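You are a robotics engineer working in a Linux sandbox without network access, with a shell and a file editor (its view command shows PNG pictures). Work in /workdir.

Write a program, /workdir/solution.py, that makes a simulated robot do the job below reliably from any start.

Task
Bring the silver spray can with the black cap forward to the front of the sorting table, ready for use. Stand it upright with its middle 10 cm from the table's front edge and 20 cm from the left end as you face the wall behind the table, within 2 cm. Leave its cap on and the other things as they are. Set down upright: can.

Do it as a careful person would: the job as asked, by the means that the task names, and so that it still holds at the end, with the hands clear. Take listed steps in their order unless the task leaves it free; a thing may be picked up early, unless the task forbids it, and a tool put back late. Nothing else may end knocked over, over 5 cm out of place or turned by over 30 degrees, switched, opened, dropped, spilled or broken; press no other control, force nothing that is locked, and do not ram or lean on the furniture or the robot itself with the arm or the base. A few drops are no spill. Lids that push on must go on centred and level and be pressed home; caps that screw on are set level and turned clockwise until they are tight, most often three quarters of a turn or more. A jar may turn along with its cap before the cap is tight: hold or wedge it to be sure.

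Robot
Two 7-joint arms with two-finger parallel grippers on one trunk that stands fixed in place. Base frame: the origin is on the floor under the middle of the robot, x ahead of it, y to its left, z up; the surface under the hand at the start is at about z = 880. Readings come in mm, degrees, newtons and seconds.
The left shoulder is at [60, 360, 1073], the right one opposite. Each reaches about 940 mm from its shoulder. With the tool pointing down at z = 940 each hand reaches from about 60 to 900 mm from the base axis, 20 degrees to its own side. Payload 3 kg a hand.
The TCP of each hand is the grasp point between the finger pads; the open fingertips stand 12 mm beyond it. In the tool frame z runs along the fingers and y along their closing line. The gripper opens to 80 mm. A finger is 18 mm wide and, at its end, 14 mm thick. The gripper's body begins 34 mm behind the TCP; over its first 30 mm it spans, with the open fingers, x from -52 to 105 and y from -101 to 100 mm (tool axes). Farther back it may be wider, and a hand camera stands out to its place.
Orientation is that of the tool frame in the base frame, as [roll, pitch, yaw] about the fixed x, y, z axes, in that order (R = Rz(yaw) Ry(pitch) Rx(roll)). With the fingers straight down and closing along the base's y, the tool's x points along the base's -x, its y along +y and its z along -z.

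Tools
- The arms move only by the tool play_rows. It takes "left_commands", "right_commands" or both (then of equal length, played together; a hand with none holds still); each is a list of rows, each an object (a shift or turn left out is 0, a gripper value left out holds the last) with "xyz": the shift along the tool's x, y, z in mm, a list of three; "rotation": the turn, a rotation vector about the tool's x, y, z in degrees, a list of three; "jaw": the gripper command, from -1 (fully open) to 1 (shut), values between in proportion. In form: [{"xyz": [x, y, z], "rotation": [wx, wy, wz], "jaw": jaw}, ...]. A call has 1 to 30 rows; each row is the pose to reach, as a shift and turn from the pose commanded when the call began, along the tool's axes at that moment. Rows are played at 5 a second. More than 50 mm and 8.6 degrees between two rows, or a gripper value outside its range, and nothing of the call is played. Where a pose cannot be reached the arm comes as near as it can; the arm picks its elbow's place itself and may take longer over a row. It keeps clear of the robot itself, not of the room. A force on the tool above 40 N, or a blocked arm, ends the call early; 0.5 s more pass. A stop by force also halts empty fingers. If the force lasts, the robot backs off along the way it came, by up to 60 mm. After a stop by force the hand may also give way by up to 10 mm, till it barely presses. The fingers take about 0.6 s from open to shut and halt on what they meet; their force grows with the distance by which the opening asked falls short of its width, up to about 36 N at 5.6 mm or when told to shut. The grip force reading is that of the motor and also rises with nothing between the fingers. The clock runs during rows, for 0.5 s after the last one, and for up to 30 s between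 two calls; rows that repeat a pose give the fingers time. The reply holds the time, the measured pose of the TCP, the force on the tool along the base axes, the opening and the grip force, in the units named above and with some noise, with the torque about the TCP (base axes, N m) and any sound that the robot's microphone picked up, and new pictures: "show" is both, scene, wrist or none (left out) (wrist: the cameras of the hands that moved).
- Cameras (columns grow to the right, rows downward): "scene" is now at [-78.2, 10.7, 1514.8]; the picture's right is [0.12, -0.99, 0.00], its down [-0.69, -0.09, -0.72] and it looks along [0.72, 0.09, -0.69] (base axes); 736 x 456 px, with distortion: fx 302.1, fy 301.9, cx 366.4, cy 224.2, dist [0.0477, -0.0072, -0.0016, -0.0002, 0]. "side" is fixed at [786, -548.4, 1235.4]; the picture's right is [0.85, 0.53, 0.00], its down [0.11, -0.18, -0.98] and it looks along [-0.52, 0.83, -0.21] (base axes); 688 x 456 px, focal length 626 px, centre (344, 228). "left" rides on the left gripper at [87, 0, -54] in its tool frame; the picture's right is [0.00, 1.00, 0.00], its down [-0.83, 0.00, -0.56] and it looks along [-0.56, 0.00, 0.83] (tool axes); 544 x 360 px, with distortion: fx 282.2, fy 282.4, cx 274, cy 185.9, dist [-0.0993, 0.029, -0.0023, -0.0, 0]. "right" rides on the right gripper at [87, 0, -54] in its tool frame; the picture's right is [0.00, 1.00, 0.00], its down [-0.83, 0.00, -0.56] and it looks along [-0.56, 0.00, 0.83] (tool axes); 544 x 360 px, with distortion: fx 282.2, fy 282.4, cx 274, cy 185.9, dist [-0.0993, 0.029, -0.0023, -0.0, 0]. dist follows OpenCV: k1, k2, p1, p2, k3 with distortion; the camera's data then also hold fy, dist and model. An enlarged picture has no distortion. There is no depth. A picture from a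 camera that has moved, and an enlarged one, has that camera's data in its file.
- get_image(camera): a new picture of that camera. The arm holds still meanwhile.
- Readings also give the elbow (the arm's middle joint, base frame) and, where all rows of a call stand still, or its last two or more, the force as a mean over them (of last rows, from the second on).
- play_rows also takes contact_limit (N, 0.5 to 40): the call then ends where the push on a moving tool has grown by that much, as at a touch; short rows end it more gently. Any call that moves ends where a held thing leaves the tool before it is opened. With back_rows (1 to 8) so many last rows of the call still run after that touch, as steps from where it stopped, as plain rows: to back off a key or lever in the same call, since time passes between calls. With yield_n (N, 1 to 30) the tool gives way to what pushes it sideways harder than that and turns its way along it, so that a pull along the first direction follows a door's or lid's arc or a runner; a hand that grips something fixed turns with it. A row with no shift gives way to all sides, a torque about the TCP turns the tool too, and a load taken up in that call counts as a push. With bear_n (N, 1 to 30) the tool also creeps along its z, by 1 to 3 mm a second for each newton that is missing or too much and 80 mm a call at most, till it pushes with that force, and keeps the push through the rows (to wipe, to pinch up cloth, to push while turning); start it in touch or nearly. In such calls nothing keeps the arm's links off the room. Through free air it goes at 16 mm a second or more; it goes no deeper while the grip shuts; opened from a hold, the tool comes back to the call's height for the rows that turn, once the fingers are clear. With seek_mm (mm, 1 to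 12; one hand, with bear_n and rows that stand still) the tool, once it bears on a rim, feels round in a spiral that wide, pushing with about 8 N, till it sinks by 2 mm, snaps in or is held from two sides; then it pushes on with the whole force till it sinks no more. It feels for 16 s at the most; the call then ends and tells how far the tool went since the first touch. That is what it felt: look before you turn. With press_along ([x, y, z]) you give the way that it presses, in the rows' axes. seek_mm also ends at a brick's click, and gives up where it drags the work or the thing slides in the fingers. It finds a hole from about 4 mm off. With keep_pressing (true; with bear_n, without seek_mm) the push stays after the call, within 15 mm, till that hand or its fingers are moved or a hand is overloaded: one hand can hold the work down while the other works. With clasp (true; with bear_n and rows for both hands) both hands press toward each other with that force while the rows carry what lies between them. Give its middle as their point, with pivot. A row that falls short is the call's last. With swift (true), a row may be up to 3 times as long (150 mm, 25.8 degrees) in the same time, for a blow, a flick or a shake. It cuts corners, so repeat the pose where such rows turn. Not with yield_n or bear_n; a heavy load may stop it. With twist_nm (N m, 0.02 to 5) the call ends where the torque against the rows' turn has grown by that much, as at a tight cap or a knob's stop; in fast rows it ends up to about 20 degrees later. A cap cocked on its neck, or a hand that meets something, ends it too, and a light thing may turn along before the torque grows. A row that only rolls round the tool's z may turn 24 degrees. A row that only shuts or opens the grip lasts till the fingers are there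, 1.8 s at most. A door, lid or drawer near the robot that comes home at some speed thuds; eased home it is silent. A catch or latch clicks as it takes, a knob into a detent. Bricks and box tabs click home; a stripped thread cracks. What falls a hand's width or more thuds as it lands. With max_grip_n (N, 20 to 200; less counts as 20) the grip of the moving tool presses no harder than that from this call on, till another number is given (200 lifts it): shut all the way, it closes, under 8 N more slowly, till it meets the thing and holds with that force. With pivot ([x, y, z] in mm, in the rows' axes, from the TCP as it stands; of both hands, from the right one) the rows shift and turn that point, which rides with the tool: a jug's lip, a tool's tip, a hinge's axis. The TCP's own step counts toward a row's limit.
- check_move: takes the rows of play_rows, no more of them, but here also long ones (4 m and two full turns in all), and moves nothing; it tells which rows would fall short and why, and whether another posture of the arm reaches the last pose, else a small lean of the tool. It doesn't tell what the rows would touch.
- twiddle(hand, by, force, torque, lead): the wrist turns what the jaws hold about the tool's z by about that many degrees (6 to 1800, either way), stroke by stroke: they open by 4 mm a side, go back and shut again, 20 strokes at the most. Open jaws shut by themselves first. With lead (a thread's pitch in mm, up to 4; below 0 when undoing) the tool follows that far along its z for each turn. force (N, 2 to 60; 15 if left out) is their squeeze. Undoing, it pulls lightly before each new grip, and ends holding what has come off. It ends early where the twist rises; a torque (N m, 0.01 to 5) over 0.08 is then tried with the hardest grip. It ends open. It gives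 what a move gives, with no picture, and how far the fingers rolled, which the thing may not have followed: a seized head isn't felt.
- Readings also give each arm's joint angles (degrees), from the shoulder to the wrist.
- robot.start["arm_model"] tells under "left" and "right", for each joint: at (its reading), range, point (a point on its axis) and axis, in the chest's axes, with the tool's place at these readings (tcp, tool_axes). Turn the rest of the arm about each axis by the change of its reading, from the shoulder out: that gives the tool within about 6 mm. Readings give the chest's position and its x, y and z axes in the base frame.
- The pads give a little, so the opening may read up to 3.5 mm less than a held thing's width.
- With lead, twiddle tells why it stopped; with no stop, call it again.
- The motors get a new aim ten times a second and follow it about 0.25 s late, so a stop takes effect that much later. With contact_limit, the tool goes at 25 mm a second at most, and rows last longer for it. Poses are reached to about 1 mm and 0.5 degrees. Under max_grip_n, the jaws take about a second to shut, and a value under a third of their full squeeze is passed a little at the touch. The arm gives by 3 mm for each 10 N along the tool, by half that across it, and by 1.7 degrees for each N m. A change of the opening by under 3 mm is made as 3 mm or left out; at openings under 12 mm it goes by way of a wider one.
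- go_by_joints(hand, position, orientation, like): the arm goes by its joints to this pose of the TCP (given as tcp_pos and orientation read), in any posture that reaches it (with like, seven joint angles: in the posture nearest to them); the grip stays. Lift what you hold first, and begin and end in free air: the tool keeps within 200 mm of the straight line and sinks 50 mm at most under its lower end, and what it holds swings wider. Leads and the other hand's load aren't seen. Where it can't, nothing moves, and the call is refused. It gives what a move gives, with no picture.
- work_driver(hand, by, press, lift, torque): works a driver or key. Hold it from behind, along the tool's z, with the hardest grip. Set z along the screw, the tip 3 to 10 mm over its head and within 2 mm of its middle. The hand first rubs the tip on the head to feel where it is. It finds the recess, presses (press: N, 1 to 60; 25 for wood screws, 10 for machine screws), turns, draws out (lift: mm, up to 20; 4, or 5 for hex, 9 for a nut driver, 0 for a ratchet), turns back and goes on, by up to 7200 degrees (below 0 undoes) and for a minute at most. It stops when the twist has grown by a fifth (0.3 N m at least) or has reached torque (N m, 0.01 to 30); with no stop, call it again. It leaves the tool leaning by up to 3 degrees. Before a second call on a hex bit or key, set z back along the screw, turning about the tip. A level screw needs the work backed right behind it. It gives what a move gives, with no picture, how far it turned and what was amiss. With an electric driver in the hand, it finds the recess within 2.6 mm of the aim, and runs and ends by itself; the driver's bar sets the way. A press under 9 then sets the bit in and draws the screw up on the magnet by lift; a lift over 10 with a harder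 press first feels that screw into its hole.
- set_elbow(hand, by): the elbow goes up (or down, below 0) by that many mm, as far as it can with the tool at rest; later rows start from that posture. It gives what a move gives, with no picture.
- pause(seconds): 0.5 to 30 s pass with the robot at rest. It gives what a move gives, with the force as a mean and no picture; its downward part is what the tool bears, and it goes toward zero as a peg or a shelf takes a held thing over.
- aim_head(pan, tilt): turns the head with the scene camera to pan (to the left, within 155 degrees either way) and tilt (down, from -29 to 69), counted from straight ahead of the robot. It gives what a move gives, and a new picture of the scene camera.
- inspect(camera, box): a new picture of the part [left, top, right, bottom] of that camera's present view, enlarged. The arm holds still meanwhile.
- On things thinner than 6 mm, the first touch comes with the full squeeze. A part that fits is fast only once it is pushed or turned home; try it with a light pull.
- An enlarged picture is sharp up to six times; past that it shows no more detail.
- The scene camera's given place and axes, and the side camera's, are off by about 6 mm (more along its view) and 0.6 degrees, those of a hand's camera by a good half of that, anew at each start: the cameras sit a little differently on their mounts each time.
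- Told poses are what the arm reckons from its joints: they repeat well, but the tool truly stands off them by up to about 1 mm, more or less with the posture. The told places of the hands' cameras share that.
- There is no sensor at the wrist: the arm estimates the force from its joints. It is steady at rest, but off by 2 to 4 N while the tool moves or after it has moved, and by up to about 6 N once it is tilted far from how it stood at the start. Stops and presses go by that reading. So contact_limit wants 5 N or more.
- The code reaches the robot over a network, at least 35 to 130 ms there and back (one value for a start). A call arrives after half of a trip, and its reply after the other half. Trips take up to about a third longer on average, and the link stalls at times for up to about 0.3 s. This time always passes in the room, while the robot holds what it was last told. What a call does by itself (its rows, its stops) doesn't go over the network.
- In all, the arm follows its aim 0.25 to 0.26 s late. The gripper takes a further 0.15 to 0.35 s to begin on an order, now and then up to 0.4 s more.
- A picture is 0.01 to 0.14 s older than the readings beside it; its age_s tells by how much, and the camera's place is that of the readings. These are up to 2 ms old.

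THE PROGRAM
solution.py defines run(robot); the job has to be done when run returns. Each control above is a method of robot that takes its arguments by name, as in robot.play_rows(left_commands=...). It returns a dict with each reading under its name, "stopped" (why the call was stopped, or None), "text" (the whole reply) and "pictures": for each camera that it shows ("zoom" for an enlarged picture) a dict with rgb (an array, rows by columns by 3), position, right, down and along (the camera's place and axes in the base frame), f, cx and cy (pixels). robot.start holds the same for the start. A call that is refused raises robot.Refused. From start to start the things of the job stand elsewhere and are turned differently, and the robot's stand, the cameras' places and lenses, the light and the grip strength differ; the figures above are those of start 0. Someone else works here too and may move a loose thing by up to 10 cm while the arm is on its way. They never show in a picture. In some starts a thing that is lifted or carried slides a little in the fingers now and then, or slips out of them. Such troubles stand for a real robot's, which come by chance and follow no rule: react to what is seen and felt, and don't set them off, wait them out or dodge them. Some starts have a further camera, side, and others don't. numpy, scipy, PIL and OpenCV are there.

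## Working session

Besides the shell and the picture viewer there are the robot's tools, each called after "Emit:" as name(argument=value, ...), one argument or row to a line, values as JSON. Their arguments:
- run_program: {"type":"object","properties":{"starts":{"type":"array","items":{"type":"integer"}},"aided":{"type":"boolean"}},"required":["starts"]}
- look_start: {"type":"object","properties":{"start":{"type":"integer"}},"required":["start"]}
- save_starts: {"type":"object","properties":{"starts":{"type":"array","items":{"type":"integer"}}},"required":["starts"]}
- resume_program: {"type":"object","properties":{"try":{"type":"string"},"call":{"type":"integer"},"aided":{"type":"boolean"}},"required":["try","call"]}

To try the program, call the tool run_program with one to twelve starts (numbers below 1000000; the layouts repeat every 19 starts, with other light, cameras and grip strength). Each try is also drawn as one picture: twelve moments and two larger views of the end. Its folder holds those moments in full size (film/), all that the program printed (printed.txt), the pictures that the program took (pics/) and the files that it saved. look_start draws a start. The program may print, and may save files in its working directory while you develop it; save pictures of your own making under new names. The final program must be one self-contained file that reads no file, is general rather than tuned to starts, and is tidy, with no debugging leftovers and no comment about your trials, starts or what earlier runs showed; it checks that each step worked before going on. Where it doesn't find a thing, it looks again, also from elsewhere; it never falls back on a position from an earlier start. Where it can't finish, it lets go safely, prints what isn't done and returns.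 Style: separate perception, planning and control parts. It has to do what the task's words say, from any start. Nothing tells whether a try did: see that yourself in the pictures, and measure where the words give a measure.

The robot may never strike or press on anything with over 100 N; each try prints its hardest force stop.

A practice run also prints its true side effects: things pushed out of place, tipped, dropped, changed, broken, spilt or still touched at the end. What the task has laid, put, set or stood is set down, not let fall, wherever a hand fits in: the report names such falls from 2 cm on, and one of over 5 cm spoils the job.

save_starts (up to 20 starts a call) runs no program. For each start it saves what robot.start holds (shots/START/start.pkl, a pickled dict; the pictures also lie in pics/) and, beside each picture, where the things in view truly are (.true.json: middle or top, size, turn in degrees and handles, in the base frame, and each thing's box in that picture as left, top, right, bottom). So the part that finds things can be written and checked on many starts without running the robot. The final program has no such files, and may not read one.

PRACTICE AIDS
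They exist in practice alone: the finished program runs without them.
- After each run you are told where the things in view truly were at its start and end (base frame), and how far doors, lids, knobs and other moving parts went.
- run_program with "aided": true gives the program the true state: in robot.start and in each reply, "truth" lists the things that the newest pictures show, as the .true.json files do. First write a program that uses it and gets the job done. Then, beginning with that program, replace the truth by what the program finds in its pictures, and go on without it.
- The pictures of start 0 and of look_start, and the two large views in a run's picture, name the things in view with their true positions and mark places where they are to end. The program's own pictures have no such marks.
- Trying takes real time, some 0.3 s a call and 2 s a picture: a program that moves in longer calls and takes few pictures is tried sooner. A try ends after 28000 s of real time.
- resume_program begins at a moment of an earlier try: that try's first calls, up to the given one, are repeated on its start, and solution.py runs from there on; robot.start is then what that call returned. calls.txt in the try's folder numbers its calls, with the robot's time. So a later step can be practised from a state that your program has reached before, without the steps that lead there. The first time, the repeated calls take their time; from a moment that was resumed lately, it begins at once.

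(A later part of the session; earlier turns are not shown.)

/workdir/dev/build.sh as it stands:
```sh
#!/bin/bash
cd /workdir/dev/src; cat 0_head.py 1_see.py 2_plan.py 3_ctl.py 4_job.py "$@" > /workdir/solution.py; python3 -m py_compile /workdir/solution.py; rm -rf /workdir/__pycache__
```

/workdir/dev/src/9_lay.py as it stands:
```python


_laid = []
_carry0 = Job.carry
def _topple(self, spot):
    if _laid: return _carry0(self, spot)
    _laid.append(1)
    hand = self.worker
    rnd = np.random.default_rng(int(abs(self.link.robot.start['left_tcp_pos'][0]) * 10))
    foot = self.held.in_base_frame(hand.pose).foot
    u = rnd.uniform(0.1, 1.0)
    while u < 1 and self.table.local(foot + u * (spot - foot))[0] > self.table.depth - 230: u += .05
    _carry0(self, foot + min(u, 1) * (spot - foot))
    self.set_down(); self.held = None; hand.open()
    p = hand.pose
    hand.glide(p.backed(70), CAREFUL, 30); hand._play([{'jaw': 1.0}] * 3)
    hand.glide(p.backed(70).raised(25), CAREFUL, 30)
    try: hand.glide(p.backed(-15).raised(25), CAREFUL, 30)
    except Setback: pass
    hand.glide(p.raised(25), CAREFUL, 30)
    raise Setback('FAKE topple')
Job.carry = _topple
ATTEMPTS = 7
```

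```bash
cd /workdir/dev && sed -i 's/p.backed(-15).raised(25)/p.backed(-55).raised(25)/' src/9_lay.py && ./build.sh 9_dbg.py 9_lay.py && grep -n "backed(-55)" ../solution.py
```

```text
1245:    try: hand.glide(p.backed(-55).raised(25), CAREFUL, 30)
```

Emit:
run_program(
  starts=[0,2,6,11,17,9],
  aided=true,
)

```text
start 0: the program ran to its end; ended at 127 s after 106 calls; force stops 0; side effects: none; picture: runs/025_start0/film.png
truly, at the start (base frame, mm): capped cleaner can middle [520.0, 29.0, 962.0], turned -82.0 degrees; can cap middle [520.0, 29.0, 1063.0], turned -82.0 degrees; tied video cable middle [470.0, -253.0, 889.0], turned -100.0 degrees; parts bin middle [780.0, -380.0, 950.0], turned -90.0 degrees
truly, at the end (base frame, mm): capped cleaner can middle [439.0, -2.0, 962.0], turned -80.0 degrees; laptop battery middle [460.0, -500.0, 890.0], turned -75.0 degrees; tied video cable middle [470.0, -253.0, 889.0], turned -100.0 degrees
Setback: FAKE topple.
Setback: the can has slid in the fingers.
Done: the can stands 1 mm from its place, with its cap on.
END [438.3  -1.4 880. ] (array([439.,  -2., 962.]), 0)

start 2: the program ran to its end; ended at 210 s after 168 calls; force stops 0; side effects: can tipped; can on the floor; can lid on the floor; picture: runs/025_start2/film.png
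truly, at the start (base frame, mm): capped cleaner can middle [799.0, -159.0, 962.0], turned -113.0 degrees; sorting table top [560.0, -500.0, 880.0], turned -180.0 degrees; parts bin middle [680.0, -380.0, 950.0], turned -90.0 degrees; tied video cable middle [370.0, -298.0, 889.0], turned -100.0 degrees; can cap middle [799.0, -159.0, 1063.0], turned -113.0 degrees; laptop battery middle [360.0, -500.0, 890.0], turned -75.0 degrees; parts bin middle [680.0, -710.0, 950.0], turned -90.0 degrees
truly, at the end (base frame, mm): capped cleaner can middle [511.0, -586.0, 32.0], turned -96.0 degrees; sorting table top [560.0, -500.0, 880.0], turned -180.0 degrees; laptop battery middle [360.0, -500.0, 890.0], turned -75.0 degrees; tied video cable middle [371.0, -305.0, 889.0], turned -99.0 degrees
Setback: FAKE topple.
Setback: the can is not in sight.
Setback: the can is not in sight.
Setback: the can is not in sight.
Setback: the can is not in sight.
Setback: the can is not in sight.
Setback: the can is not in sight.
Not done: the can was not seen standing upright at its place.
END [340.   -1.8 880. ] (array([ 511., -586.,   32.]), 90)

start 6: the program ran to its end; ended at 75 s after 64 calls; force stops 0; side effects: can tipped; picture: runs/025_start6/film.png
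truly, at the start (base frame, mm): capped cleaner can middle [927.0, -21.0, 962.0], turned -168.0 degrees; tied video cable middle [470.0, -130.0, 889.0], turned -100.0 degrees; parts bin middle [780.0, -380.0, 950.0], turned -90.0 degrees; laptop battery middle [460.0, -500.0, 890.0], turned -75.0 degrees; can cap middle [927.0, -21.0, 1063.0], turned -168.0 degrees
truly, at the end (base frame, mm): capped cleaner can middle [822.0, -14.0, 912.0], turned -89.0 degrees; tied video cable middle [470.0, -130.0, 889.0], turned -100.0 degrees; can cap middle [923.0, -13.0, 912.0], turned -89.0 degrees
Setback: FAKE topple.
Setback: no hand can reach the can.
Setback: no hand can reach the can.
Setback: no hand can reach the can.
Setback: no hand can reach the can.
Setback: no hand can reach the can.
Setback: no hand can reach the can.
Not done: the can was not seen standing upright at its place.
END [439.7  -1.3 880. ] (array([822., -14., 912.]), 90)

start 11: the program ran to its end; ended at 92 s after 84 calls; force stops 0; side effects: none; picture: runs/025_start11/film.png
truly, at the start (base frame, mm): capped cleaner can middle [703.0, -58.0, 962.0], turned 23.0 degrees; can cap middle [703.0, -58.0, 1063.0], turned 23.0 degrees; tied video cable middle [420.0, -107.0, 889.0], turned -100.0 degrees; parts bin middle [730.0, -330.0, 950.0], turned -90.0 degrees; laptop battery middle [410.0, -450.0, 890.0], turned -75.0 degrees
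truly, at the end (base frame, mm): capped cleaner can middle [390.0, 48.0, 962.0], turned 32.0 degrees; laptop battery middle [410.0, -450.0, 890.0], turned -75.0 degrees
Setback: the can has slid in the fingers.
Setback: the can has slid in the fingers.
Done: the can stands 2 mm from its place, with its cap on.
END [388.8  47.8 880. ] (array([390.,  48., 962.]), 0)

start 17: the program ran to its end; ended at 119 s after 97 calls; force stops 0; side effects: none; picture: runs/025_start17/film.png
truly, at the start (base frame, mm): capped cleaner can middle [591.0, -211.0, 962.0], turned -146.0 degrees; can cap middle [591.0, -211.0, 1063.0], turned -146.0 degrees; tied video cable middle [392.0, -270.0, 889.0], turned -100.0 degrees; laptop battery middle [460.0, -550.0, 890.0], turned -75.0 degrees; parts bin middle [780.0, -430.0, 950.0], turned -90.0 degrees
truly, at the end (base frame, mm): capped cleaner can middle [440.0, -52.0, 962.0], turned -148.0 degrees; laptop battery middle [460.0, -550.0, 890.0], turned -75.0 degrees; tied video cable middle [392.0, -270.0, 889.0], turned -100.0 degrees
Setback: FAKE topple.
Done: the can stands 2 mm from its place, with its cap on.
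END [439.6 -50.7 880. ] (array([440., -52., 962.]), 0)

start 9: the program ran to its end; ended at 186 s after 157 calls; force stops 0; side effects: none; picture: runs/025_start9/film.png
truly, at the start (base frame, mm): capped cleaner can middle [787.0, 104.0, 962.0], turned 132.0 degrees; sorting table top [660.0, -450.0, 880.0], turned 180.0 degrees; parts bin middle [780.0, -330.0, 950.0], turned -90.0 degrees; can cap middle [787.0, 104.0, 1063.0], turned 132.0 degrees; tied video cable middle [412.0, -170.0, 889.0], turned -100.0 degrees; laptop battery middle [460.0, -450.0, 890.0], turned -75.0 degrees
truly, at the end (base frame, mm): capped cleaner can middle [442.0, 50.0, 962.0], turned 149.0 degrees; sorting table top [660.0, -450.0, 880.0], turned 180.0 degrees; laptop battery middle [460.0, -450.0, 890.0], turned -75.0 degrees
Setback: FAKE topple.
Done: the can stands 1 mm from its place, with its cap on.
END [441.6  49.3 880. ] (array([442.,  50., 962.]), 0)
```

View /workdir/runs/025_start0/film.png

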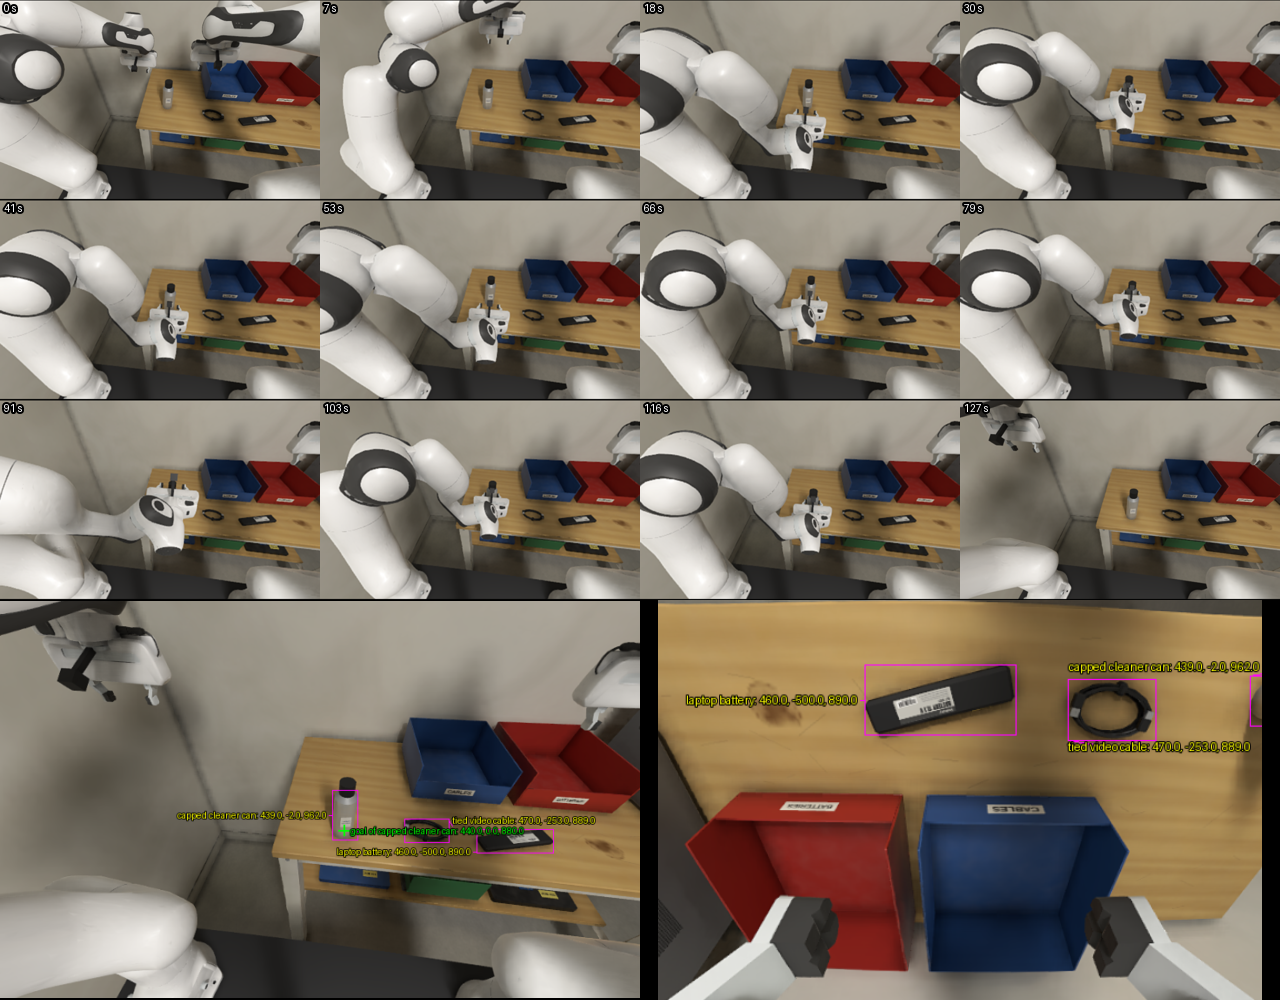

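```bash
cd /workdir/runs; for s in 0 17 9; do echo == $s; ls 025_start$s; awk '/FAKE/{f=1} f' 025_start$s/log.txt 2>/dev/null | cut -c1-190 | head -70; done
```

```text
== 0
calls.txt
film
film.png
log.txt
pics
printed.txt
solution.py
Setback: FAKE topple.
      50.6 l R [ 483.    14.3 1014.2] [  21.    6.   34.  145. -122.   77.  -27.] [2.1, -3.6, -1.2] 79.6 0.1 clr 76   
      52.9 l R [ 393.4   14.1 1013.3] [  28.   -1.   40.  152. -110.   80.  -26.] [3.2, -4.1, -1.8] 79.6 0.1 clr 75   
      54.9 l R [ 392.7   13.9 1175.4] [  30.  -28.   32.  150. -100.   58.  -46.] [4.5, -4.1, -2.0] 79.6 0.1 clr 152   
  find_can [557.5  18.1 962.5] az 0 tilt 0.0 s 0.00 err [0.5 1.1 0.5] truetilt 0
  plan_grip ('left', 71, 0, array([  41.,  -25.,   19.,  150., -104.,   61.,  -48.]))
  plan_grip ('right', 69, 0, array([ 15., -25.,  45., 144., -98.,  54., -47.]))
      60.1 l J [ 406.9   17.9 1175.1] [  40.  -25.   20.  150. -104.   60.  -48.] [2.7, -3.8, -1.2] 79.6 0.1 clr 154  off 1 
  fit_resting_can [558.4  17.8 961.1] az 0 tilt 0.0 s 0.77 err [ 1.4  0.8 -0.9] truetilt 0
      63.0 l R [408.   17.9 987.9] [  39.    4.   27.  152. -114.   81.  -23.] [4.0, -4.2, 0.9] 79.6 0.1 clr 51   
  fit_resting_can [557.3  16.2 962.4] az 0 tilt 0.0 s 0.76 err [ 0.3 -0.8  0.4] truetilt 0
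      64.6 l R [446.7  17.1 990.1] [  36.    6.   24.  148. -119.   79.  -24.] [4.9, -4.6, 0.3] 79.6 0.0 clr 53   
  fit_resting_can [557.6  16.3 962.4] az 0 tilt 0.0 s 0.74 err [ 0.6 -0.7  0.4] truetilt 0
      66.2 l R [482.3  16.8 990.5] [  34.    8.   21.  145. -123.   77.  -24.] [2.5, -3.8, -1.6] 79.6 0.0 clr 53   
  fit_resting_can [557.6  16.4 962.6] az 0 tilt 0.0 s 0.74 err [ 0.6 -0.6  0.6] truetilt 0
      67.7 l R [512.4  15.8 990.2] [  32.   11.   20.  141. -126.   75.  -25.] [2.8, -3.6, -0.3] 79.6 0.1 clr 53   
  fit_resting_can [557.7  16.7 962.2] az 0 tilt 0.0 s 0.75 err [ 0.7 -0.3  0.2] truetilt 0
      69.1 l R [536.9  17.7 989. ] [  31.   13.   18.  138. -128.   74.  -25.] [2.6, -2.8, -0.4] 79.6 0.1 clr 52   
  fit_resting_can [557.7  16.6 962.3] az 0 tilt 0.0 s 0.73 err [ 0.7 -0.4  0.3] truetilt 0
      70.4 l R [557.5  15.6 990.2] [  30.   15.   17.  136. -131.   72.  -26.] [1.8, -4.5, 0.7] 79.6 0.0 clr 53   
  fit_resting_can [557.3  16.5 962.5] az 0 tilt 0.0 s 0.73 err [ 0.3 -0.5  0.5] truetilt 0
      72.2 l R [557.3  16.  990.3] [  30.   15.   17.  136. -131.   72.  -25.] [1.8, -3.6, 0.6] 62.8 18.0 clr 52   
  fit_held_can ('[556.   16.4 962.2] az -23 tilt 1.2 s 0.77 err [-1.   0.4 -0.8] truetilt 0', array([-110.6,   -1.1,   -2.9]), 62.8)
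      74.1 l R [ 554.8   16.3 1017.2] [  30.   11.   17.  136. -130.   71.  -27.] [3.4, -5.3, -4.8] 62.8 17.6 clr 78   
  fit_held_can ('[554.1  16.1 989.1] az 11 tilt 0.0 s 0.76 err [-0.9  0.1  0.1] truetilt 1', array([-110.6,   -0.5,   -2.3]), 62.8)
      76.2 l R [ 526.3   12.7 1017. ] [  31.    9.   19.  140. -127.   73.  -26.] [4.0, -4.3, -2.5] 62.8 18.1 clr 77   
  fit_held_can ('[525.4  13.1 988.4] az -42 tilt 0.0 s 0.77 err [-1.6  0.1 -0.6] truetilt 1', array([-111. ,   -1.3,   -2.6]), 62.8)
      78.7 l R [ 497.2    7.9 1018.2] [  33.    7.   21.  142. -124.   75.  -26.] [4.5, -5.7, -1.4] 62.8 21.8 clr 79   
  fit_held_can ('[507.5   8.6 962.9] az -74 tilt 0.8 s 0.80 err [-0.5  0.6 -0.1] truetilt 0', array([-137.9,   -3.6,    7.6]), 62.8)
Setback: the can has slid in the fingers.
      80.3 l R [ 497.8    8.2 1017.9] [  33.    7.   21.  142. -124.   75.  -26.] [3.6, -5.3, 0.0] 62.8 22.0 clr 79 stopped in row 2 (left hand): the force on the tool changed by as much as 
      82.0 l R [ 496.6    7.8 1018. ] [  33.    7.   21.  142. -124.   75.  -26.] [2.9, -5.6, -0.3] 79.8 0.1 clr 79   
      84.2 l R [ 407.2    8.3 1015.9] [  39.    0.   27.  151. -112.   80.  -26.] [2.9, -3.9, 0.3] 79.8 0.2 clr 77   
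      86.0 l R [ 406.3    7.6 1175.8] [  39.  -23.   23.  148. -104.   62.  -47.] [2.5, -1.7, -0.6] 79.8 0.1 clr 161   
  find_can [508.9   9.1 962.5] az 0 tilt 0.0 s 0.00 err [0.9 1.1 0.5] truetilt 0
  plan_grip ('left', 71, 0, array([ 47., -28.,  22., 152., -97.,  65., -50.]))
  plan_grip ('right', 69, 0, array([ 60., -22.,  11., 149., -98.,  72., -51.]))
      91.3 l J [ 358.3    9.1 1174.3] [ 45. -28.  24. 152. -96.  65. -50.] [3.6, -6.7, 0.4] 79.8 0.1 clr 142  off 1 
  fit_resting_can [509.    8.5 961.4] az 0 tilt 0.0 s 0.77 err [ 1.   0.5 -0.6] truetilt 0
      94.2 l R [357.8   8.5 989.9] [  43.    2.   31.  153. -105.   84.  -24.] [3.0, -5.5, -1.1] 79.8 0.1 clr 60   
  fit_resting_can [508.6   7.3 962.4] az 0 tilt 0.0 s 0.75 err [ 0.6 -0.7  0.4] truetilt 0
      95.8 l R [399.3   7.7 990. ] [  40.    5.   28.  151. -112.   82.  -24.] [2.4, -6.2, -1.2] 79.8 0.0 clr 51   
  fit_resting_can [508.6   7.2 962.5] az 0 tilt 0.0 s 0.76 err [ 0.6 -0.8  0.5] truetilt 0
      97.3 l R [432.2   7.3 989.7] [  37.    6.   25.  148. -116.   80.  -25.] [2.9, -4.1, 0.4] 79.8 0.2 clr 52   
  fit_resting_can [508.9   7.2 962.4] az 0 tilt 0.0 s 0.75 err [ 0.9 -0.8  0.4] truetilt 0
      98.7 l R [463.    7.  989.3] [  35.    8.   23.  145. -120.   79.  -25.] [1.3, -4.5, -0.1] 79.8 0.0 clr 52   
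  fit_resting_can [509.    7.2 962.4] az 0 tilt 0.0 s 0.76 err [ 1.  -0.8  0.4] truetilt 0
      100.2 l R [488.9   6.9 990.5] [  33.   10.   22.  143. -124.   77.  -25.] [0.1, -3.8, -0.6] 79.8 0.1 clr 53   
  fit_resting_can [508.9   7.3 962.4] az 0 tilt 0.0 s 0.70 err [ 0.9 -0.7  0.4] truetilt 0
      101.4 l R [509.1   7.3 989.6] [  33.   12.   20.  140. -126.   77.  -25.] [2.1, -4.6, -1.6] 79.8 0.1 clr 52   
  fit_resting_can [508.5   7.4 962.6] az 0 tilt 0.0 s 0.74 err [ 0.5 -0.6  0.6] truetilt 0
      103.2 l R [509.    7.4 989.8] [  33.   12.   20.  140. -126.   77.  -25.] [1.5, -4.7, -1.1] 63.2 18.8 clr 52   
  fit_held_can ('[507.9   7.5 962.5] az -44 tilt 0.7 s 0.75 err [-0.1  0.5 -0.5] truetilt 0', array([-109.8,   -0.8,   -2.3]), 63.2)
      105.2 l R [ 507.2    8.3 1016.8] [  32.    8.   21.  141. -124.   74.  -27.] [3.9, -4.6, -4.3] 63.2 18.6 clr 78   
  fit_held_can ('[506.2   8.1 989.4] az -70 tilt 0.1 s 0.75 err [-0.8  0.1  0.4] truetilt 1', array([-109.8,   -0.6,   -2.6]), 63.2)
      107.1 l R [ 485.2    5.6 1016.4] [  34.    6.   22.  143. -122.   76.  -27.] [4.1, -4.8, -4.6] 63.2 19.1 clr 77   
  fit_held_can ('[484.6   5.8 989.2] az -155 tilt 0.5 s 0.74 err [-0.4 -0.2  0.2] truetilt 1', array([-109.7,   -1. ,   -2.4]), 63.2)
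      109.0 l R [ 461.3    1.2 1016.8] [  35.    5.   24.  145. -119.   77.  -26.] [3.9, -3.5, -4.0] 63.2 18.8 clr 78   
  fit_held_can ('[460.6   1.2 989.6] az 88 tilt 0.4 s 0.75 err [-0.4  0.2 -0.4] truetilt 1', array([-109.7,   -1. ,   -2.2]), 63.2)
      110.8 l R [ 439.1   -1.9 1017.5] [  37.    4.   25.  146. -115.   78.  -27.] [4.8, -3.5, -3.9] 63.2 18.4 clr 79   
  fit_held_can ('[438.3  -1.8 990.2] az -23 tilt 0.3 s 0.74 err [-0.7  0.2  0.2] truetilt 0', array([-109.8,   -0.9,   -2.7]), 63.2)
      113.2 l R [ 439.5   -1.4 1000.1] [  37.    7.   25.  147. -117.   81.  -25.] [0.9, -3.8, 4.4] 62.8 22.0 clr 60   
  fit_held_can ('[439.5  -0.9 963. ] az -39 tilt 0.7 s 0.76 err [-1.5  0.1 -0. ] truetilt 0', array([-119.6,   -2. ,   -3.7]), 62.8)
      114.6 l R [ 437.4   -1.3 1004.6] [  37.    6.   26.  147. -116.   82.  -25.] [-0.2, -6.3, -2.3] 62.8 21.8 clr 65   
      116.2 l R [ 438.1   -1.3 1000.4] [  37.    7.   25.  147. -117.   82.  -25.] [3.7, -4.7, -0.8] 62.8 21.9 clr 60 stopped in row 4 (left hand): the force on the tool changed by as much a
      117.6 l R [ 438.2   -1.3 1000.4] [  37.    7.   25.  147. -117.   82.  -25.] [2.4, -4.6, -1.5] 80.0 0.1 clr 60   
      119.9 l R [347.5  -1.6 997.6] [  44.    3.   32.  152. -104.   88.  -24.] [2.0, -4.0, -0.9] 80.0 0.1 clr 69   
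      121.9 l R [ 349.2   -0.7 1174.7] [ 44. -26.  27. 151. -96.  68. -48.] [3.1, -4.1, -1.8] 80.0 0.1 clr 134   
  find_can [439.2  -1.1 962.5] az 0 tilt 0.0 s 0.00 err [0.2 0.9 0.5] truetilt 0
      124.6 l J [ 473.6  286.  1231.2] [ 25. -29.   6. 134. -52.  81. -29.] [4.1, -0.5, -3.7] 80.0 0.0 clr 215  off 0 
== 17
calls.txt
film
film.png
log.txt
pics
printed.txt
solution.py
Setback: FAKE topple.
      50.2 l R [ 575.1 -193.5 1015.7] [  49.   29.    4.  107. -144.   52.  -25.] [3.7, 1.4, 2.5] 80.1 0.0 clr 65   
      52.5 l R [ 493.4 -156.6 1015.7] [  52.   18.    6.  124. -142.   60.  -23.] [2.6, 2.0, 3.1] 80.1 0.1 clr 78   
      54.3 l R [ 493.6 -156.8 1174.8] [  49.    3.    6.  120. -133.   44.  -38.] [3.7, 1.1, 1.1] 80.1 0.1 clr 128   
  find_can [ 657.3 -232.   962.5] az 0 tilt 0.0 s 0.00 err [ 1.3 -0.   0.5] truetilt 0
  plan_grip ('left', 58, -89, array([-119.,  -28.,  135.,   99.,  116.,   82.,   62.]))
  plan_grip ('right', 51, -74, array([ 33.,  33.,  19.,  82., -84., 124., -61.]))
      59.8 l J [ 563.3  -33.1 1232. ] [ 21.  -3.  26. 116. -83.  52. -17.] [2.8, 2.6, 3.1] 80.1 0.0 clr 208  off 5 
      61.8 l J [ 551.3   30.  1217.8] [-16.  -9.  56. 111. -34.  59.   3.] [0.2, 1.5, 2.3] 80.1 0.0 clr 184  off 2 
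      63.8 l J [ 520.1   -4.7 1167.9] [-51. -14.  83. 107.  15.  66.  24.] [0.8, 1.5, -0.5] 80.1 0.0 clr 161  off 2 
      65.8 l J [ 538.4  -81.5 1140.8] [-84. -23. 108. 103.  68.  75.  42.] [-0.9, -0.4, -0.8] 80.1 0.0 clr 168  off 1 
      67.8 l J [ 655.4  -81.8 1175. ] [-116.  -30.  131.   99.  118.   83.   63.] [1.4, -2.5, 0.3] 80.1 0.0 clr 218  off 4 
  fit_resting_can [ 656.5 -231.5  964.2] az 0 tilt 0.0 s 0.80 err [0.5 0.5 2.2] truetilt 0
      70.6 l R [655.1 -80.7 991.9] [-122.  -46.  138.  101.  128.   92.   49.] [1.1, 0.1, 2.0] 80.1 0.1 clr 55   
  fit_resting_can [ 656.9 -232.3  962.6] az 0 tilt 0.0 s 0.76 err [ 0.9 -0.3  0.6] truetilt 0
      72.2 l R [ 655.5 -122.   990.1] [-122.  -48.  140.   96.  130.   87.   51.] [1.5, 0.0, 2.5] 80.1 0.1 clr 52   
  fit_resting_can [ 656.5 -231.   963.1] az 0 tilt 0.0 s 0.75 err [0.5 1.  1.1] truetilt 0
      73.6 l R [ 655.6 -155.9  989.7] [-120.  -50.  141.   92.  132.   84.   52.] [2.1, -0.1, 1.8] 80.1 0.0 clr 51   
  fit_resting_can [ 656.3 -231.3  962.9] az 0 tilt 0.0 s 0.75 err [0.3 0.7 0.9] truetilt 0
      75.0 l R [ 655.8 -184.8  990.5] [-120.  -52.  142.   87.  134.   81.   53.] [2.0, -0.6, 1.6] 80.1 0.0 clr 52   
  fit_resting_can [ 656.3 -232.5  962.8] az 0 tilt 0.0 s 0.74 err [ 0.3 -0.5  0.8] truetilt 0
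      76.4 l R [ 655.3 -212.7  990.6] [-119.  -55.  142.   82.  135.   78.   55.] [0.5, -0.2, 1.2] 80.1 0.1 clr 52   
  fit_resting_can [ 656.3 -232.4  962.7] az 0 tilt 0.0 s 0.76 err [ 0.3 -0.4  0.7] truetilt 0
      77.5 l R [ 657.1 -231.   990.5] [-119.  -57.  143.   78.  136.   76.   56.] [0.5, -0.2, 2.3] 80.1 0.1 clr 37   
  fit_resting_can [ 656.2 -232.5  962.2] az 0 tilt 0.0 s 0.72 err [ 0.2 -0.5  0.2] truetilt 0
      79.3 l R [ 656.8 -231.5  990.6] [-119.  -57.  143.   78.  136.   76.   56.] [0.6, -0.4, 1.4] 62.9 17.2 clr 37   
  fit_held_can ('[ 657.2 -231.6  962.3] az -82 tilt 0.7 s 0.75 err [ 0.2  0.4 -0.7] truetilt 0', array([-110.8,   -0.2,   -1.4]), 62.9)
      81.2 l R [ 656.7 -229.8 1016.9] [-119.  -55.  142.   79.  136.   76.   57.] [0.0, -0.9, -3.4] 62.9 17.0 clr 38   
  fit_held_can ('[ 657.3 -230.3  988.9] az -103 tilt 0.1 s 0.75 err [ 0.3  0.7 -0.1] truetilt 1', array([-110.5,   -0.3,   -1.3]), 62.9)
      83.3 l R [ 634.5 -212.4 1018. ] [-117.  -49.  143.   88.  134.   78.   54.] [2.1, -2.5, -1.7] 62.9 17.6 clr 56   
  fit_held_can ('[ 634.9 -212.8  989.6] az 60 tilt 0.4 s 0.75 err [-0.1  1.2 -0.4] truetilt 1', array([-110.9,   -0.1,   -1.7]), 62.9)
      85.6 l R [ 613.2 -193.2 1017. ] [-115.  -44.  142.   96.  133.   80.   50.] [2.3, -1.3, -2.1] 62.9 17.1 clr 75   
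  fit_held_can ('[ 613.5 -193.8  988.9] az 55 tilt 0.5 s 0.73 err [ 0.5  0.2 -0.1] truetilt 1', array([-110.6,    0.2,   -1.4]), 62.9)
      87.7 l R [ 590.9 -176.2 1017.4] [-113.  -40.  141.  103.  132.   81.   48.] [2.0, -1.2, -0.3] 62.9 17.7 clr 78   
  fit_held_can ('[ 591.1 -176.3  989.5] az -135 tilt 0.2 s 0.72 err [ 0.1  0.7 -0.5] truetilt 1', array([-110.3,    0.8,   -2.1]), 62.9)
      89.6 l R [ 570.2 -158.1 1016.9] [-111.  -37.  140.  109.  131.   83.   45.] [2.7, -0.3, -1.8] 62.9 17.1 clr 76   
  fit_held_can ('[ 570.4 -158.9  988.8] az 102 tilt 0.6 s 0.74 err [-0.6  0.1 -0.2] truetilt 1', array([-110.6,    0.4,   -1.1]), 62.9)
      91.7 l R [ 548.2 -139.5 1018.3] [-110.  -32.  140.  115.  129.   83.   42.] [1.7, -0.8, -3.1] 62.9 16.9 clr 79   
  fit_held_can ('[ 548.9 -140.3  990.1] az 167 tilt 0.3 s 0.75 err [-0.1  0.7  0.1] truetilt 1', array([-110.7,   -0.1,   -0.9]), 62.9)
      93.7 l R [ 525.6 -122.  1016.7] [-108.  -28.  138.  121.  128.   83.   40.] [1.5, -0.3, -1.7] 62.9 17.1 clr 77   
  fit_held_can ('[ 526.  -122.6  988.4] az -58 tilt 0.0 s 0.75 err [-0.   0.4 -0.6] truetilt 1', array([-110.8,    0.1,   -1.1]), 62.9)
      95.8 l R [ 504.8 -103.7 1018.3] [-106.  -24.  137.  127.  126.   83.   38.] [2.2, -2.2, -1.3] 62.9 17.3 clr 79   
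  fit_held_can ('[ 505.2 -104.9  990.2] az 109 tilt 0.6 s 0.73 err [0.2 0.1 0.2] truetilt 1', array([-110.6,   -0.1,    0.3]), 62.9)
      97.8 l R [ 482.   -85.9 1017. ] [-104.  -20.  135.  132.  125.   83.   36.] [1.2, -0.9, -1.8] 62.9 17.1 clr 78   
  fit_held_can ('[482.5 -86.4 988.8] az -18 tilt 0.5 s 0.75 err [ 0.5  0.6 -0.2] truetilt 1', array([-110.7,   -0.1,   -1.3]), 62.9)
      100.0 l R [ 461.3  -67.8 1016.8] [-105.  -15.  135.  137.  123.   82.   33.] [1.9, -1.2, -1.9] 62.9 17.0 clr 77   
  fit_held_can ('[461.6 -68.3 988.9] az -9 tilt 0.0 s 0.74 err [ 0.6  0.7 -0.1] truetilt 1', array([-110.4,    0.2,   -1.2]), 62.9)
      102.0 l R [ 439.3  -50.  1017.9] [-103.  -10.  134.  142.  121.   81.   30.] [2.5, -1.0, -2.1] 62.9 17.3 clr 79   
  fit_held_can ('[439.8 -50.8 990. ] az -33 tilt 0.1 s 0.73 err [-0.2  0.2 -0. ] truetilt 1', array([-110.4,    0.1,   -1. ]), 62.9)
      103.9 l R [ 439.3  -50.1 1000.1] [-104.  -14.  134.  142.  123.   84.   29.] [1.4, -0.8, -0.9] 62.9 17.6 clr 61   
  fit_held_can ('[439.5 -50.9 971.5] az -45 tilt 0.1 s 0.73 err [ 0.5  1.1 -0.5] truetilt 1', array([-111.1,    0.4,   -0.9]), 62.9)
      105.2 l R [439.5 -49.3 996.4] [-104.  -15.  134.  142.  123.   84.   28.] [1.1, -1.3, -1.1] 62.9 17.5 clr 57   
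      106.7 l R [439.5 -50.3 991. ] [-104.  -16.  134.  142.  124.   85.   28.] [0.5, -0.6, 1.5] 62.9 17.4 clr 52 stopped in row 4 (left hand): the force on the tool changed by as much as wa
      108.1 l R [438.9 -49.6 990.8] [-104.  -16.  134.  142.  124.   85.   28.] [0.8, -0.9, 1.6] 79.9 0.1 clr 52   
      110.4 l R [438.2  39.8 989.9] [-109.  -11.  127.  148.  111.   90.   26.] [-0.4, -2.6, 2.3] 79.9 0.1 clr 51   
      112.4 l R [ 437.8   40.7 1175.3] [-111.   27.  136.  146.   96.   56.   47.] [2.0, -1.4, 1.1] 79.9 0.1 clr 162   
  find_can [440.6 -52.9 962.5] az 0 tilt 0.0 s 0.00 err [ 0.6 -0.9  0.5] truetilt 0
      115.0 l J [ 398.    96.6 1247.6] [-110.   38.  134.  136.   50.   70.   40.] [1.3, -2.8, -1.5] 79.9 0.0 clr 109  off 5 
      116.9 l J [ 401.2  240.7 1250.9] [-116.   46.  136.  126.    8.   89.   31.] [-0.7, -2.1, -1.2] 79.9 0.1 clr 79  off 4 
      118.7 l J [ 420.5  470.6 1279.9] [-124.   52.  139.  115.  -32.  106.   19.] [-0.9, -1.1, -2.2] 79.9 0.1 clr 67  off 0 
Done: the can stands 2 mm from its place, with its cap on.
 mounts [(array([-1.9, -1.3,  1.3]), np.float32(0.98)), (array([-1.9, -1.6, -0.5]), np.float32(0.73))]
END [439.6 -50.7 880. ] (array([440., -52., 962.]), 0)
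== 9
calls.txt
film
film.png
log.txt
pics
printed.txt
solution.py
Setback: FAKE topple.
      61.5 l R [ 594.1   73.8 1016.5] [  43.   10.   -5.  137. -135.   64.  -22.] [0.3, -1.1, 0.7] 80.0 0.0 clr 78   
      63.8 l R [ 503.4   71.9 1016.5] [  48.    1.    0.  149. -127.   71.  -23.] [0.7, -1.3, -0.3] 80.0 0.0 clr 78   
      65.5 l R [ 505.8   71.6 1175.2] [  48.  -19.   -3.  146. -121.   57.  -44.] [0.4, 0.9, -0.3] 80.0 0.1 clr 174   
  find_can [708.4  85.3 912. ] az 7 tilt 90.0 s 0.00 err [2.4 4.3 0. ] truetilt 90
  plan_grip ('left', 40, -83, array([  16.,   33.,    5.,   56.,    1.,   88., -152.]))
  plan_grip None
      69.1 l J [ 626.4  126.5 1219. ] [ 43.  -2.  -6. 116. -80.  67. -80.] [1.3, 0.0, -1.1] 80.0 0.0 clr 229  off 6 
      70.9 l J [ 689.5  141.  1189. ] [  28.   16.    2.   86.  -39.   78. -116.] [-0.1, 0.0, -1.0] 80.0 0.1 clr 215  off 1 
      72.6 l J [ 734.2  101.7 1175.4] [  16.   33.    6.   56.    1.   88. -152.] [0.1, 0.4, -1.0] 80.0 0.2 clr 134  off 0 
  fit_resting_can [706.6  84.1 911.3] az 7 tilt 90.0 s 0.75 err [ 0.6  3.1 -0.7] truetilt 90
      74.6 l R [ 732.4  100.2 1061. ] [  15.   31.    6.   76.    1.   70. -153.] [0.1, -0.9, -1.8] 80.0 0.0 clr 136   
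  fit_resting_can [706.6  83.9 911.2] az 7 tilt 90.0 s 0.72 err [ 0.6  2.9 -0.8] truetilt 90
      76.1 l R [ 732.3   96.6 1021.6] [  15.   33.    7.   80.    1.   65. -153.] [0.9, 0.3, -1.0] 80.0 0.1 clr 123   
  fit_resting_can [707.   83.8 911.3] az 7 tilt 90.0 s 0.71 err [ 1.   2.8 -0.7] truetilt 90
      77.7 l R [733.6  93.1 986. ] [  15.   35.    7.   82.    1.   61. -152.] [1.2, -3.0, -2.1] 80.0 0.1 clr 87   
  fit_resting_can [706.8  83.7 911.8] az 7 tilt 90.0 s 0.70 err [ 0.8  2.7 -0.2] truetilt 90
      79.0 l R [733.5  91.  957.1] [  15.   37.    7.   83.    0.   58. -153.] [0.5, -2.9, -1.3] 80.0 0.0 clr 58   
  fit_resting_can [707.   84.1 911. ] az 7 tilt 90.0 s 0.66 err [ 1.   3.1 -1. ] truetilt 90
      80.3 l R [734.2  89.1 931.3] [  17.   39.    5.   84.    2.   56. -153.] [1.6, -1.8, -2.4] 80.0 0.0 clr 32   
  fit_resting_can [707.1  83.1 911.2] az 7 tilt 90.0 s 0.65 err [ 1.1  2.1 -0.8] truetilt 90
      81.5 l R [734.   86.7 911.9] [  17.   40.    5.   84.    1.   53. -153.] [-0.1, -2.2, -1.8] 80.0 0.1 clr 13   
  fit_resting_can [707.5  83.6 911.5] az 6 tilt 90.0 s 0.67 err [1.5 2.6 0.5] truetilt 90
      83.2 l R [734.   86.9 911.8] [  17.   40.    5.   84.    1.   53. -153.] [-0.3, -2.0, -1.9] 63.0 18.8 clr 13   
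  fit_held_can ('[707.   84.6 911.6] az 7 tilt 90.1 s 0.67 err [1.  2.6 0.6] truetilt 90', array([-109.6,   -1.3,   -0.9]), 63.0)
      85.3 l R [734.5  87.  939.4] [  17.   38.    5.   84.    1.   55. -152.] [-1.3, -0.6, -4.9] 63.0 18.3 clr 41   
  fit_held_can ('[707.1  84.5 939.8] az 7 tilt 90.5 s 0.71 err [0.1 2.5 0.8] truetilt 90', array([-109.9,   -1.5,   -2.7]), 63.0)
      88.0 l R [741.8  90.8 952.6] [  20.   34.    2.   90.   -4.   45. -147.] [0.4, -2.0, -6.0] 63.0 18.0 clr 55   
  fit_held_can ('[715.1  88.1 948.4] az 8 tilt 81.1 s 0.72 err [0.1 3.1 0.4] truetilt 80', array([-109.6,   -2.2,   -2.2]), 63.0)
      90.4 l R [747.4  94.3 963.8] [  23.   32.   -1.   94.  -10.   38. -141.] [0.2, -0.9, -3.6] 63.0 19.3 clr 68   
  fit_held_can ('[721.5  90.9 956.2] az 10 tilt 73.7 s 0.74 err [0.5 2.9 1.2] truetilt 73', array([-109.7,   -1.7,   -1.7]), 63.0)
      92.9 l R [751.1  94.9 975.3] [  28.   30.   -7.   98.  -18.   31. -132.] [-0.7, -2.3, -5.1] 63.0 18.6 clr 79   
  fit_held_can ('[726.9  91.4 963.9] az 11 tilt 65.2 s 0.74 err [0.9 2.4 0.9] truetilt 65', array([-109.5,   -1.7,   -1.7]), 63.0)
      95.3 l R [751.8  96.8 987.5] [  34.   29.  -14.  102.  -29.   25. -121.] [-0.7, -1.1, -4.8] 63.0 19.0 clr 93   
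  fit_held_can ('[729.3  93.5 972.6] az 11 tilt 57.1 s 0.75 err [0.3 2.5 0.6] truetilt 57', array([-109.6,   -2. ,   -1.6]), 63.0)
      97.7 l R [752.2  97.4 995.8] [  44.   29.  -26.  104.  -39.   20. -108.] [1.4, 1.6, -4.6] 63.0 18.6 clr 101   
  fit_held_can ('[732.3  93.9 977.9] az 12 tilt 49.0 s 0.75 err [0.3 2.9 0.9] truetilt 48', array([-109.4,   -1.3,   -1.4]), 63.0)
      100.1 l R [ 749.4   97.3 1004. ] [ 54.  31. -37. 105. -53.  17. -92.] [1.3, 0.2, -4.5] 63.0 18.4 clr 109   
  fit_held_can ('[732.5  94.1 983.3] az 13 tilt 41.0 s 0.76 err [0.5 3.1 1.3] truetilt 40', array([-109.3,   -1.5,   -1.2]), 63.0)
      102.7 l R [ 746.3   95.9 1011. ] [ 64.  34. -48. 105. -66.  16. -75.] [3.0, -0.4, -5.1] 63.0 18.4 clr 107   
  fit_held_can ('[732.3  93.5 988.4] az 14 tilt 32.8 s 0.75 err [0.3 2.5 1.4] truetilt 32', array([-109.2,   -1.5,   -1.3]), 63.0)
      105.1 l R [ 742.    95.2 1014.1] [ 73.  40. -58. 105. -76.  17. -58.] [0.7, -0.6, -5.4] 63.0 18.5 clr 101   
  fit_held_can ('[731.7  93.5 989.6] az 14 tilt 24.3 s 0.74 err [0.7 3.5 0.6] truetilt 24', array([-109.1,   -1.6,   -0.8]), 63.0)
      107.6 l R [ 736.8   91.8 1017.4] [ 79.  44. -63. 106. -83.  20. -45.] [3.0, 1.5, -3.2] 63.0 18.7 clr 95   
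  fit_held_can ('[730.   91.  991.5] az 17 tilt 16.6 s 0.75 err [1.  3.  0.5] truetilt 16', array([-109.3,   -2. ,   -0.5]), 63.0)
      110.0 l R [ 731.2   89.2 1017.3] [ 84.  49. -66. 106. -88.  27. -35.] [2.4, 0.6, -3.0] 63.0 19.0 clr 86   
  fit_held_can ('[727.6  89.5 990.8] az 15 tilt 7.8 s 0.76 err [0.6 3.5 0.8] truetilt 7', array([-109.2,   -2.1,   -1.1]), 63.0)
      112.5 l R [ 726.1   86.4 1016. ] [ 86.  54. -66. 106. -88.  34. -29.] [2.0, 0.8, -3.1] 63.0 18.3 clr 78   
  fit_held_can ('[725.5  87.6 988.6] az 39 tilt 0.5 s 0.75 err [0.5 2.6 0.6] truetilt 0', array([-109.8,   -2.3,   -1.4]), 63.0)
      114.1 l R [726.   85.9 998.9] [ 86.  56. -66. 106. -89.  34. -27.] [2.7, 0.9, -4.5] 63.0 18.4 clr 59   
  fit_held_can ('[726.3  87.4 972.1] az -116 tilt 0.2 s 0.75 err [0.3 3.4 1.1] truetilt 1', array([-109.3,   -2.1,   -0.7]), 63.0)
      115.3 l R [726.   85.8 995.3] [ 85.  56. -65. 106. -89.  34. -27.] [2.7, 2.5, -5.0] 63.0 18.5 clr 56   
      116.8 l R [725.6  85.7 990.5] [ 85.  56. -65. 106. -89.  34. -26.] [1.6, 0.0, -4.1] 63.0 18.5 clr 51 stopped in row 4 (left hand): the force on the tool changed by as much as was asked
      118.2 l R [725.6  85.8 990.6] [ 85.  56. -65. 106. -89.  34. -26.] [2.3, 0.0, -1.2] 80.0 0.2 clr 51   
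      120.5 l R [642.5  52.4 989.5] [ 98.  50. -66. 117. -86.  42. -28.] [1.5, 1.1, -0.3] 80.0 0.1 clr 50   
      122.5 l R [ 642.2   53.6 1175.1] [112.  32. -84. 117. -87.  42. -49.] [1.4, 0.2, -0.7] 80.0 0.1 clr 100   
  find_can [726.5  87.3 962.5] az 0 tilt 0.0 s 0.00 err [1.5 3.3 0.5] truetilt 0
  plan_grip ('left', 65, -74, array([105., -53., -89., 116.,  52.,  40.,  67.]))
  plan_grip ('right', 69, 1, array([  23.,    8.,   28.,  117., -117.,   60.,  -50.]))
      128.3 l J [ 625.6  299.4 1179.3] [ 87. -12. -63. 116. -62.  75. -13.] [1.9, -0.8, -2.0] 80.0 0.0 clr 254  off 1 
      130.2 l J [ 419.5  470.  1280.4] [ 56. -52. -41. 115. -33. 106.  19.] [-0.1, -0.8, -1.5] 80.0 0.0 clr 164  off 4 
      132.0 r J [ 537.4 -413.4 1262.9] [  5. -18.   4. 118. -42.  82. -25.] [-1.5, 0.5, -1.7] 80.0 0.1 clr 217  off 3 
      133.6 r J [ 632.  -208.5 1247.1] [ 12.  -5.  18. 117. -80.  71. -37.] [-3.0, -0.9, -5.6] 80.0 0.2 clr 172  off 3 
      136.0 r J [ 576.9   84.7 1174.6] [  24.    8.   28.  116. -117.   60.  -50.] [-3.8, -3.0, -8.7] 80.0 0.0 clr 174  off 0 
  fit_resting_can [726.4  84.4 962. ] az 0 tilt 0.0 s 0.78 err [ 1.4  0.4 -0. ] truetilt 0
      139.6 r R [575.5  82.6 989.9] [  28.   27.   25.  120. -129.   76.  -34.] [-3.7, -2.7, -9.8] 80.0 0.0 clr 52   
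  fit_resting_can [726.1  84.8 962.2] az 0 tilt 0.0 s 0.76 err [1.1 0.8 0.2] truetilt 0
      141.2 r R [615.2  82.9 990.1] [  27.   30.   23.  114. -132.   72.  -36.] [-3.6, -1.8, -9.0] 80.0 0.0 clr 51   
  fit_resting_can [726.1  84.  962.2] az 0 tilt 0.0 s 0.77 err [1.1 0.  0.2] truetilt 0
      142.7 r R [650.9  82.8 989.7] [  26.   33.   22.  108. -133.   69.  -37.] [-4.0, -2.8, -9.0] 80.0 0.0 clr 52   
```

```bash
cd /workdir/runs; for s in 5001 740808; do echo == $s; grep -n -B4 -A12 -E "\] 61\.[0-9] " 024_start$s/log.txt | cut -c1-200 | head -60; done
```

```text
== 5001
246-      198.6 l R [387.2  -3.3 996.5] [  36.    5.   34.  150. -109.   85.  -26.] [-1.8, 0.6, -2.5] 62.9 19.7 clr 57   
247-      200.1 l R [ 385.8   -3.2 1023. ] [  36.    0.   34.  150. -108.   82.  -28.] [-0.2, 1.7, -4.3] 62.9 19.7 clr 84   
248-  fit_held_can ('[385.6  -1.5 995.5] az 177 tilt 0.8 s 0.65 err [-0.4  2.5  0.5] truetilt 2', array([-110. ,   -1.9,   -2.5]), 62.9)
249-  HOLD trip 3 x -28.0 z -0.6 tilt 2 gap 62.9
250:      202.6 l R [ 414.    -2.4 1024.6] [  34.    1.   32.  149. -112.   80.  -28.] [-1.6, 1.4, 2.5] 61.8 17.5 clr 86   
251-  fit_held_can ('[398.5   0.  974.4] az 0 tilt 28.0 s 0.63 err [-23.5   4.    6.4] truetilt 13', array([-121.7,   -2.2,  -57.3]), 61.8)
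252-  HOLD trip 3 x -56.8 z 21.6 tilt 13 gap 61.8
253-Setback: the can has slid in the fingers.
254:      204.2 l R [ 413.8   -2.9 1024.2] [  34.    2.   32.  149. -112.   81.  -28.] [-1.3, 0.6, 0.4] 61.8 17.8 clr 85 stopped in row 3 (left hand): the force on the tool changed by as much as was a
255:      205.4 l R [ 415.    -2.6 1024.1] [  34.    2.   32.  148. -112.   81.  -28.] [-1.3, 0.5, 0.8] 61.8 17.4 clr 84 stopped in row 3 (left hand): the force on the tool changed by as much as was a
256:      206.5 l R [ 414.2   -1.8 1023.9] [  34.    2.   32.  149. -112.   80.  -28.] [-1.8, 3.0, -1.5] 61.8 17.1 clr 84 stopped in row 3 (left hand): the force on the tool changed by as much as was 
257-      208.1 l R [ 414.    -1.7 1023.9] [  34.    2.   32.  149. -112.   80.  -28.] [-1.0, 0.7, 1.6] 79.8 0.1 clr 84   
258-      210.3 l R [ 323.6   -2.2 1022. ] [ 41.  -3.  39. 154. -98.  86. -28.] [-0.1, 0.5, 0.4] 79.8 0.1 clr 84   
259-      212.1 l R [ 324.7   -2.3 1174.4] [ 43. -29.  32. 152. -91.  68. -51.] [-0.7, 1.2, 0.8] 79.8 0.1 clr 109   
260-  find_can [405.9  -1.6 962.5] az 0 tilt 0.0 s 0.00 err [0.9 2.4 0.5] truetilt 0
261-  plan_grip ('left', 70, 1, array([ 58., -30.,  30., 153., -81.,  78., -54.]))
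262-  plan_grip ('right', 69, -4, array([ 90., -21.,   3., 149., -85.,  95., -52.]))
263-      217.3 l J [ 255.3   -3.6 1175. ] [ 57. -30.  31. 153. -81.  77. -54.] [-1.0, 1.9, 0.6] 79.8 0.2 clr 39  off 1 
264-  fit_resting_can [406.8  -1.3 961. ] az 0 tilt 0.0 s 0.75 err [ 1.8  2.7 -1. ] truetilt 0
265-      220.1 l R [256.2  -2.7 988.9] [ 52.   3.  40. 153. -88.  93. -24.] [-0.1, 1.8, 2.2] 79.8 0.1 clr 40   
266-  fit_resting_can [405.7  -1.5 962.9] az 0 tilt 0.0 s 0.73 err [0.7 2.5 0.9] truetilt 0
267-      221.6 l R [294.8  -2.  989.5] [ 48.   3.  37. 153. -94.  90. -25.] [-1.6, 1.3, 1.3] 79.8 0.0 clr 65   
268-  fit_resting_can [405.7  -1.4 963.2] az 0 tilt 0.0 s 0.74 err [0.7 2.6 1.2] truetilt 0
== 740808
133-  HOLD trip 2 x -28.1 z 0.3 tilt 1 gap 63.6
134-      112.2 l R [ 687.7  -39.3 1022.9] [  34.   27.    5.  109. -138.   57.  -29.] [-5.3, -2.0, -8.9] 63.6 17.8 clr 85   
135-  fit_held_can ('[688.9 -39.  996. ] az 129 tilt 0.5 s 0.67 err [0.9 1.  0. ] truetilt 1', array([-109.4,   -1.6,    0.3]), 63.6)
136-  HOLD trip 2 x -26.9 z 0.0 tilt 1 gap 63.6
137:      114.6 l R [ 660.5  -41.3 1022.9] [  36.   25.    6.  114. -137.   60.  -28.] [-4.2, -2.0, -3.0] 61.9 21.1 clr 82   
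138-  fit_held_can ('[666.9 -45.1 967.4] az 21 tilt 7.2 s 0.60 err [-10.1   0.9   3.4] truetilt 3', array([-137.4,    4.5,   -5.9]), 61.9)
139-  HOLD trip 2 x -59.3 z 17.8 tilt 3 gap 61.9
140-Setback: the can has slid in the fingers.
141:      117.5 l R [ 644.6  -47.4 1022.3] [  38.   25.    5.  117. -140.   69.  -28.] [-4.4, -2.8, -8.5] 61.5 19.4 clr 55   
142:      118.8 l R [ 645.5  -47.6 1021.7] [  38.   26.    5.  116. -140.   70.  -27.] [-4.9, -3.9, -7.1] 61.3 19.7 clr 53 stopped in row 3 (left hand): the force on the tool changed by as much as was
143:      120.0 l R [ 645.3  -48.1 1021.6] [  38.   26.    5.  116. -140.   70.  -28.] [-4.8, -4.5, -7.1] 61.3 19.2 clr 54 stopped in row 3 (left hand): the force on the tool changed by as much as was
144:      121.2 l R [ 645.2  -47.7 1021.4] [  38.   26.    5.  116. -140.   70.  -28.] [-4.8, -2.6, -6.8] 61.3 19.2 clr 54 stopped in row 3 (left hand): the force on the tool changed by as much as was
145-      122.8 l R [ 644.8  -47.4 1021.2] [  38.   26.    5.  116. -140.   70.  -28.] [-5.2, -2.3, -6.1] 80.0 0.2 clr 54   
146-      125.1 l R [ 556.2  -39.5 1009.8] [  42.   19.    8.  130. -134.   78.  -26.] [-2.5, -3.0, -5.0] 80.0 0.0 clr 44   
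147-      127.1 l R [ 556.2  -39.4 1174.1] [  40.    0.    8.  128. -129.   62.  -40.] [-4.2, -4.0, -6.3] 80.0 0.0 clr 208   
148-  find_can [675.1 -45.9 962.5] az 0 tilt 0.0 s 0.00 err [ 3.1 -0.9  0.5] truetilt 0
149-  plan_grip ('left', 70, -5, array([  21.,   -6.,   28.,  131., -119.,   53.,  -43.]))
150-  plan_grip ('right', 69, 0, array([  28.,  -15.,   15.,  140., -121.,   51.,  -41.]))
151-      132.2 l J [ 525.3  -34.2 1175.6] [  22.   -6.   27.  131. -119.   53.  -44.] [-3.7, -1.4, -5.4] 80.0 0.2 clr 202  off 1 
152-  fit_resting_can [674.9 -45.9 962.5] az 0 tilt 0.0 s 0.77 err [ 2.9 -0.9  0.5] truetilt 0
153-      135.1 l R [524.7 -33.4 989.4] [  25.   17.   28.  135. -131.   75.  -28.] [-2.9, -3.3, -3.8] 80.0 0.2 clr 51   
154-  fit_resting_can [674.  -45.8 963.5] az 0 tilt 0.0 s 0.74 err [ 2.  -0.8  1.5] truetilt 0
155-      136.7 l R [563.9 -38.1 990.3] [  24.   20.   26.  129. -134.   72.  -29.] [-1.8, -3.2, -6.7] 80.0 0.1 clr 53   
156-  fit_resting_can [674.7 -45.7 962.9] az 0 tilt 0.0 s 0.75 err [ 2.7 -0.7  0.9] truetilt 0
```

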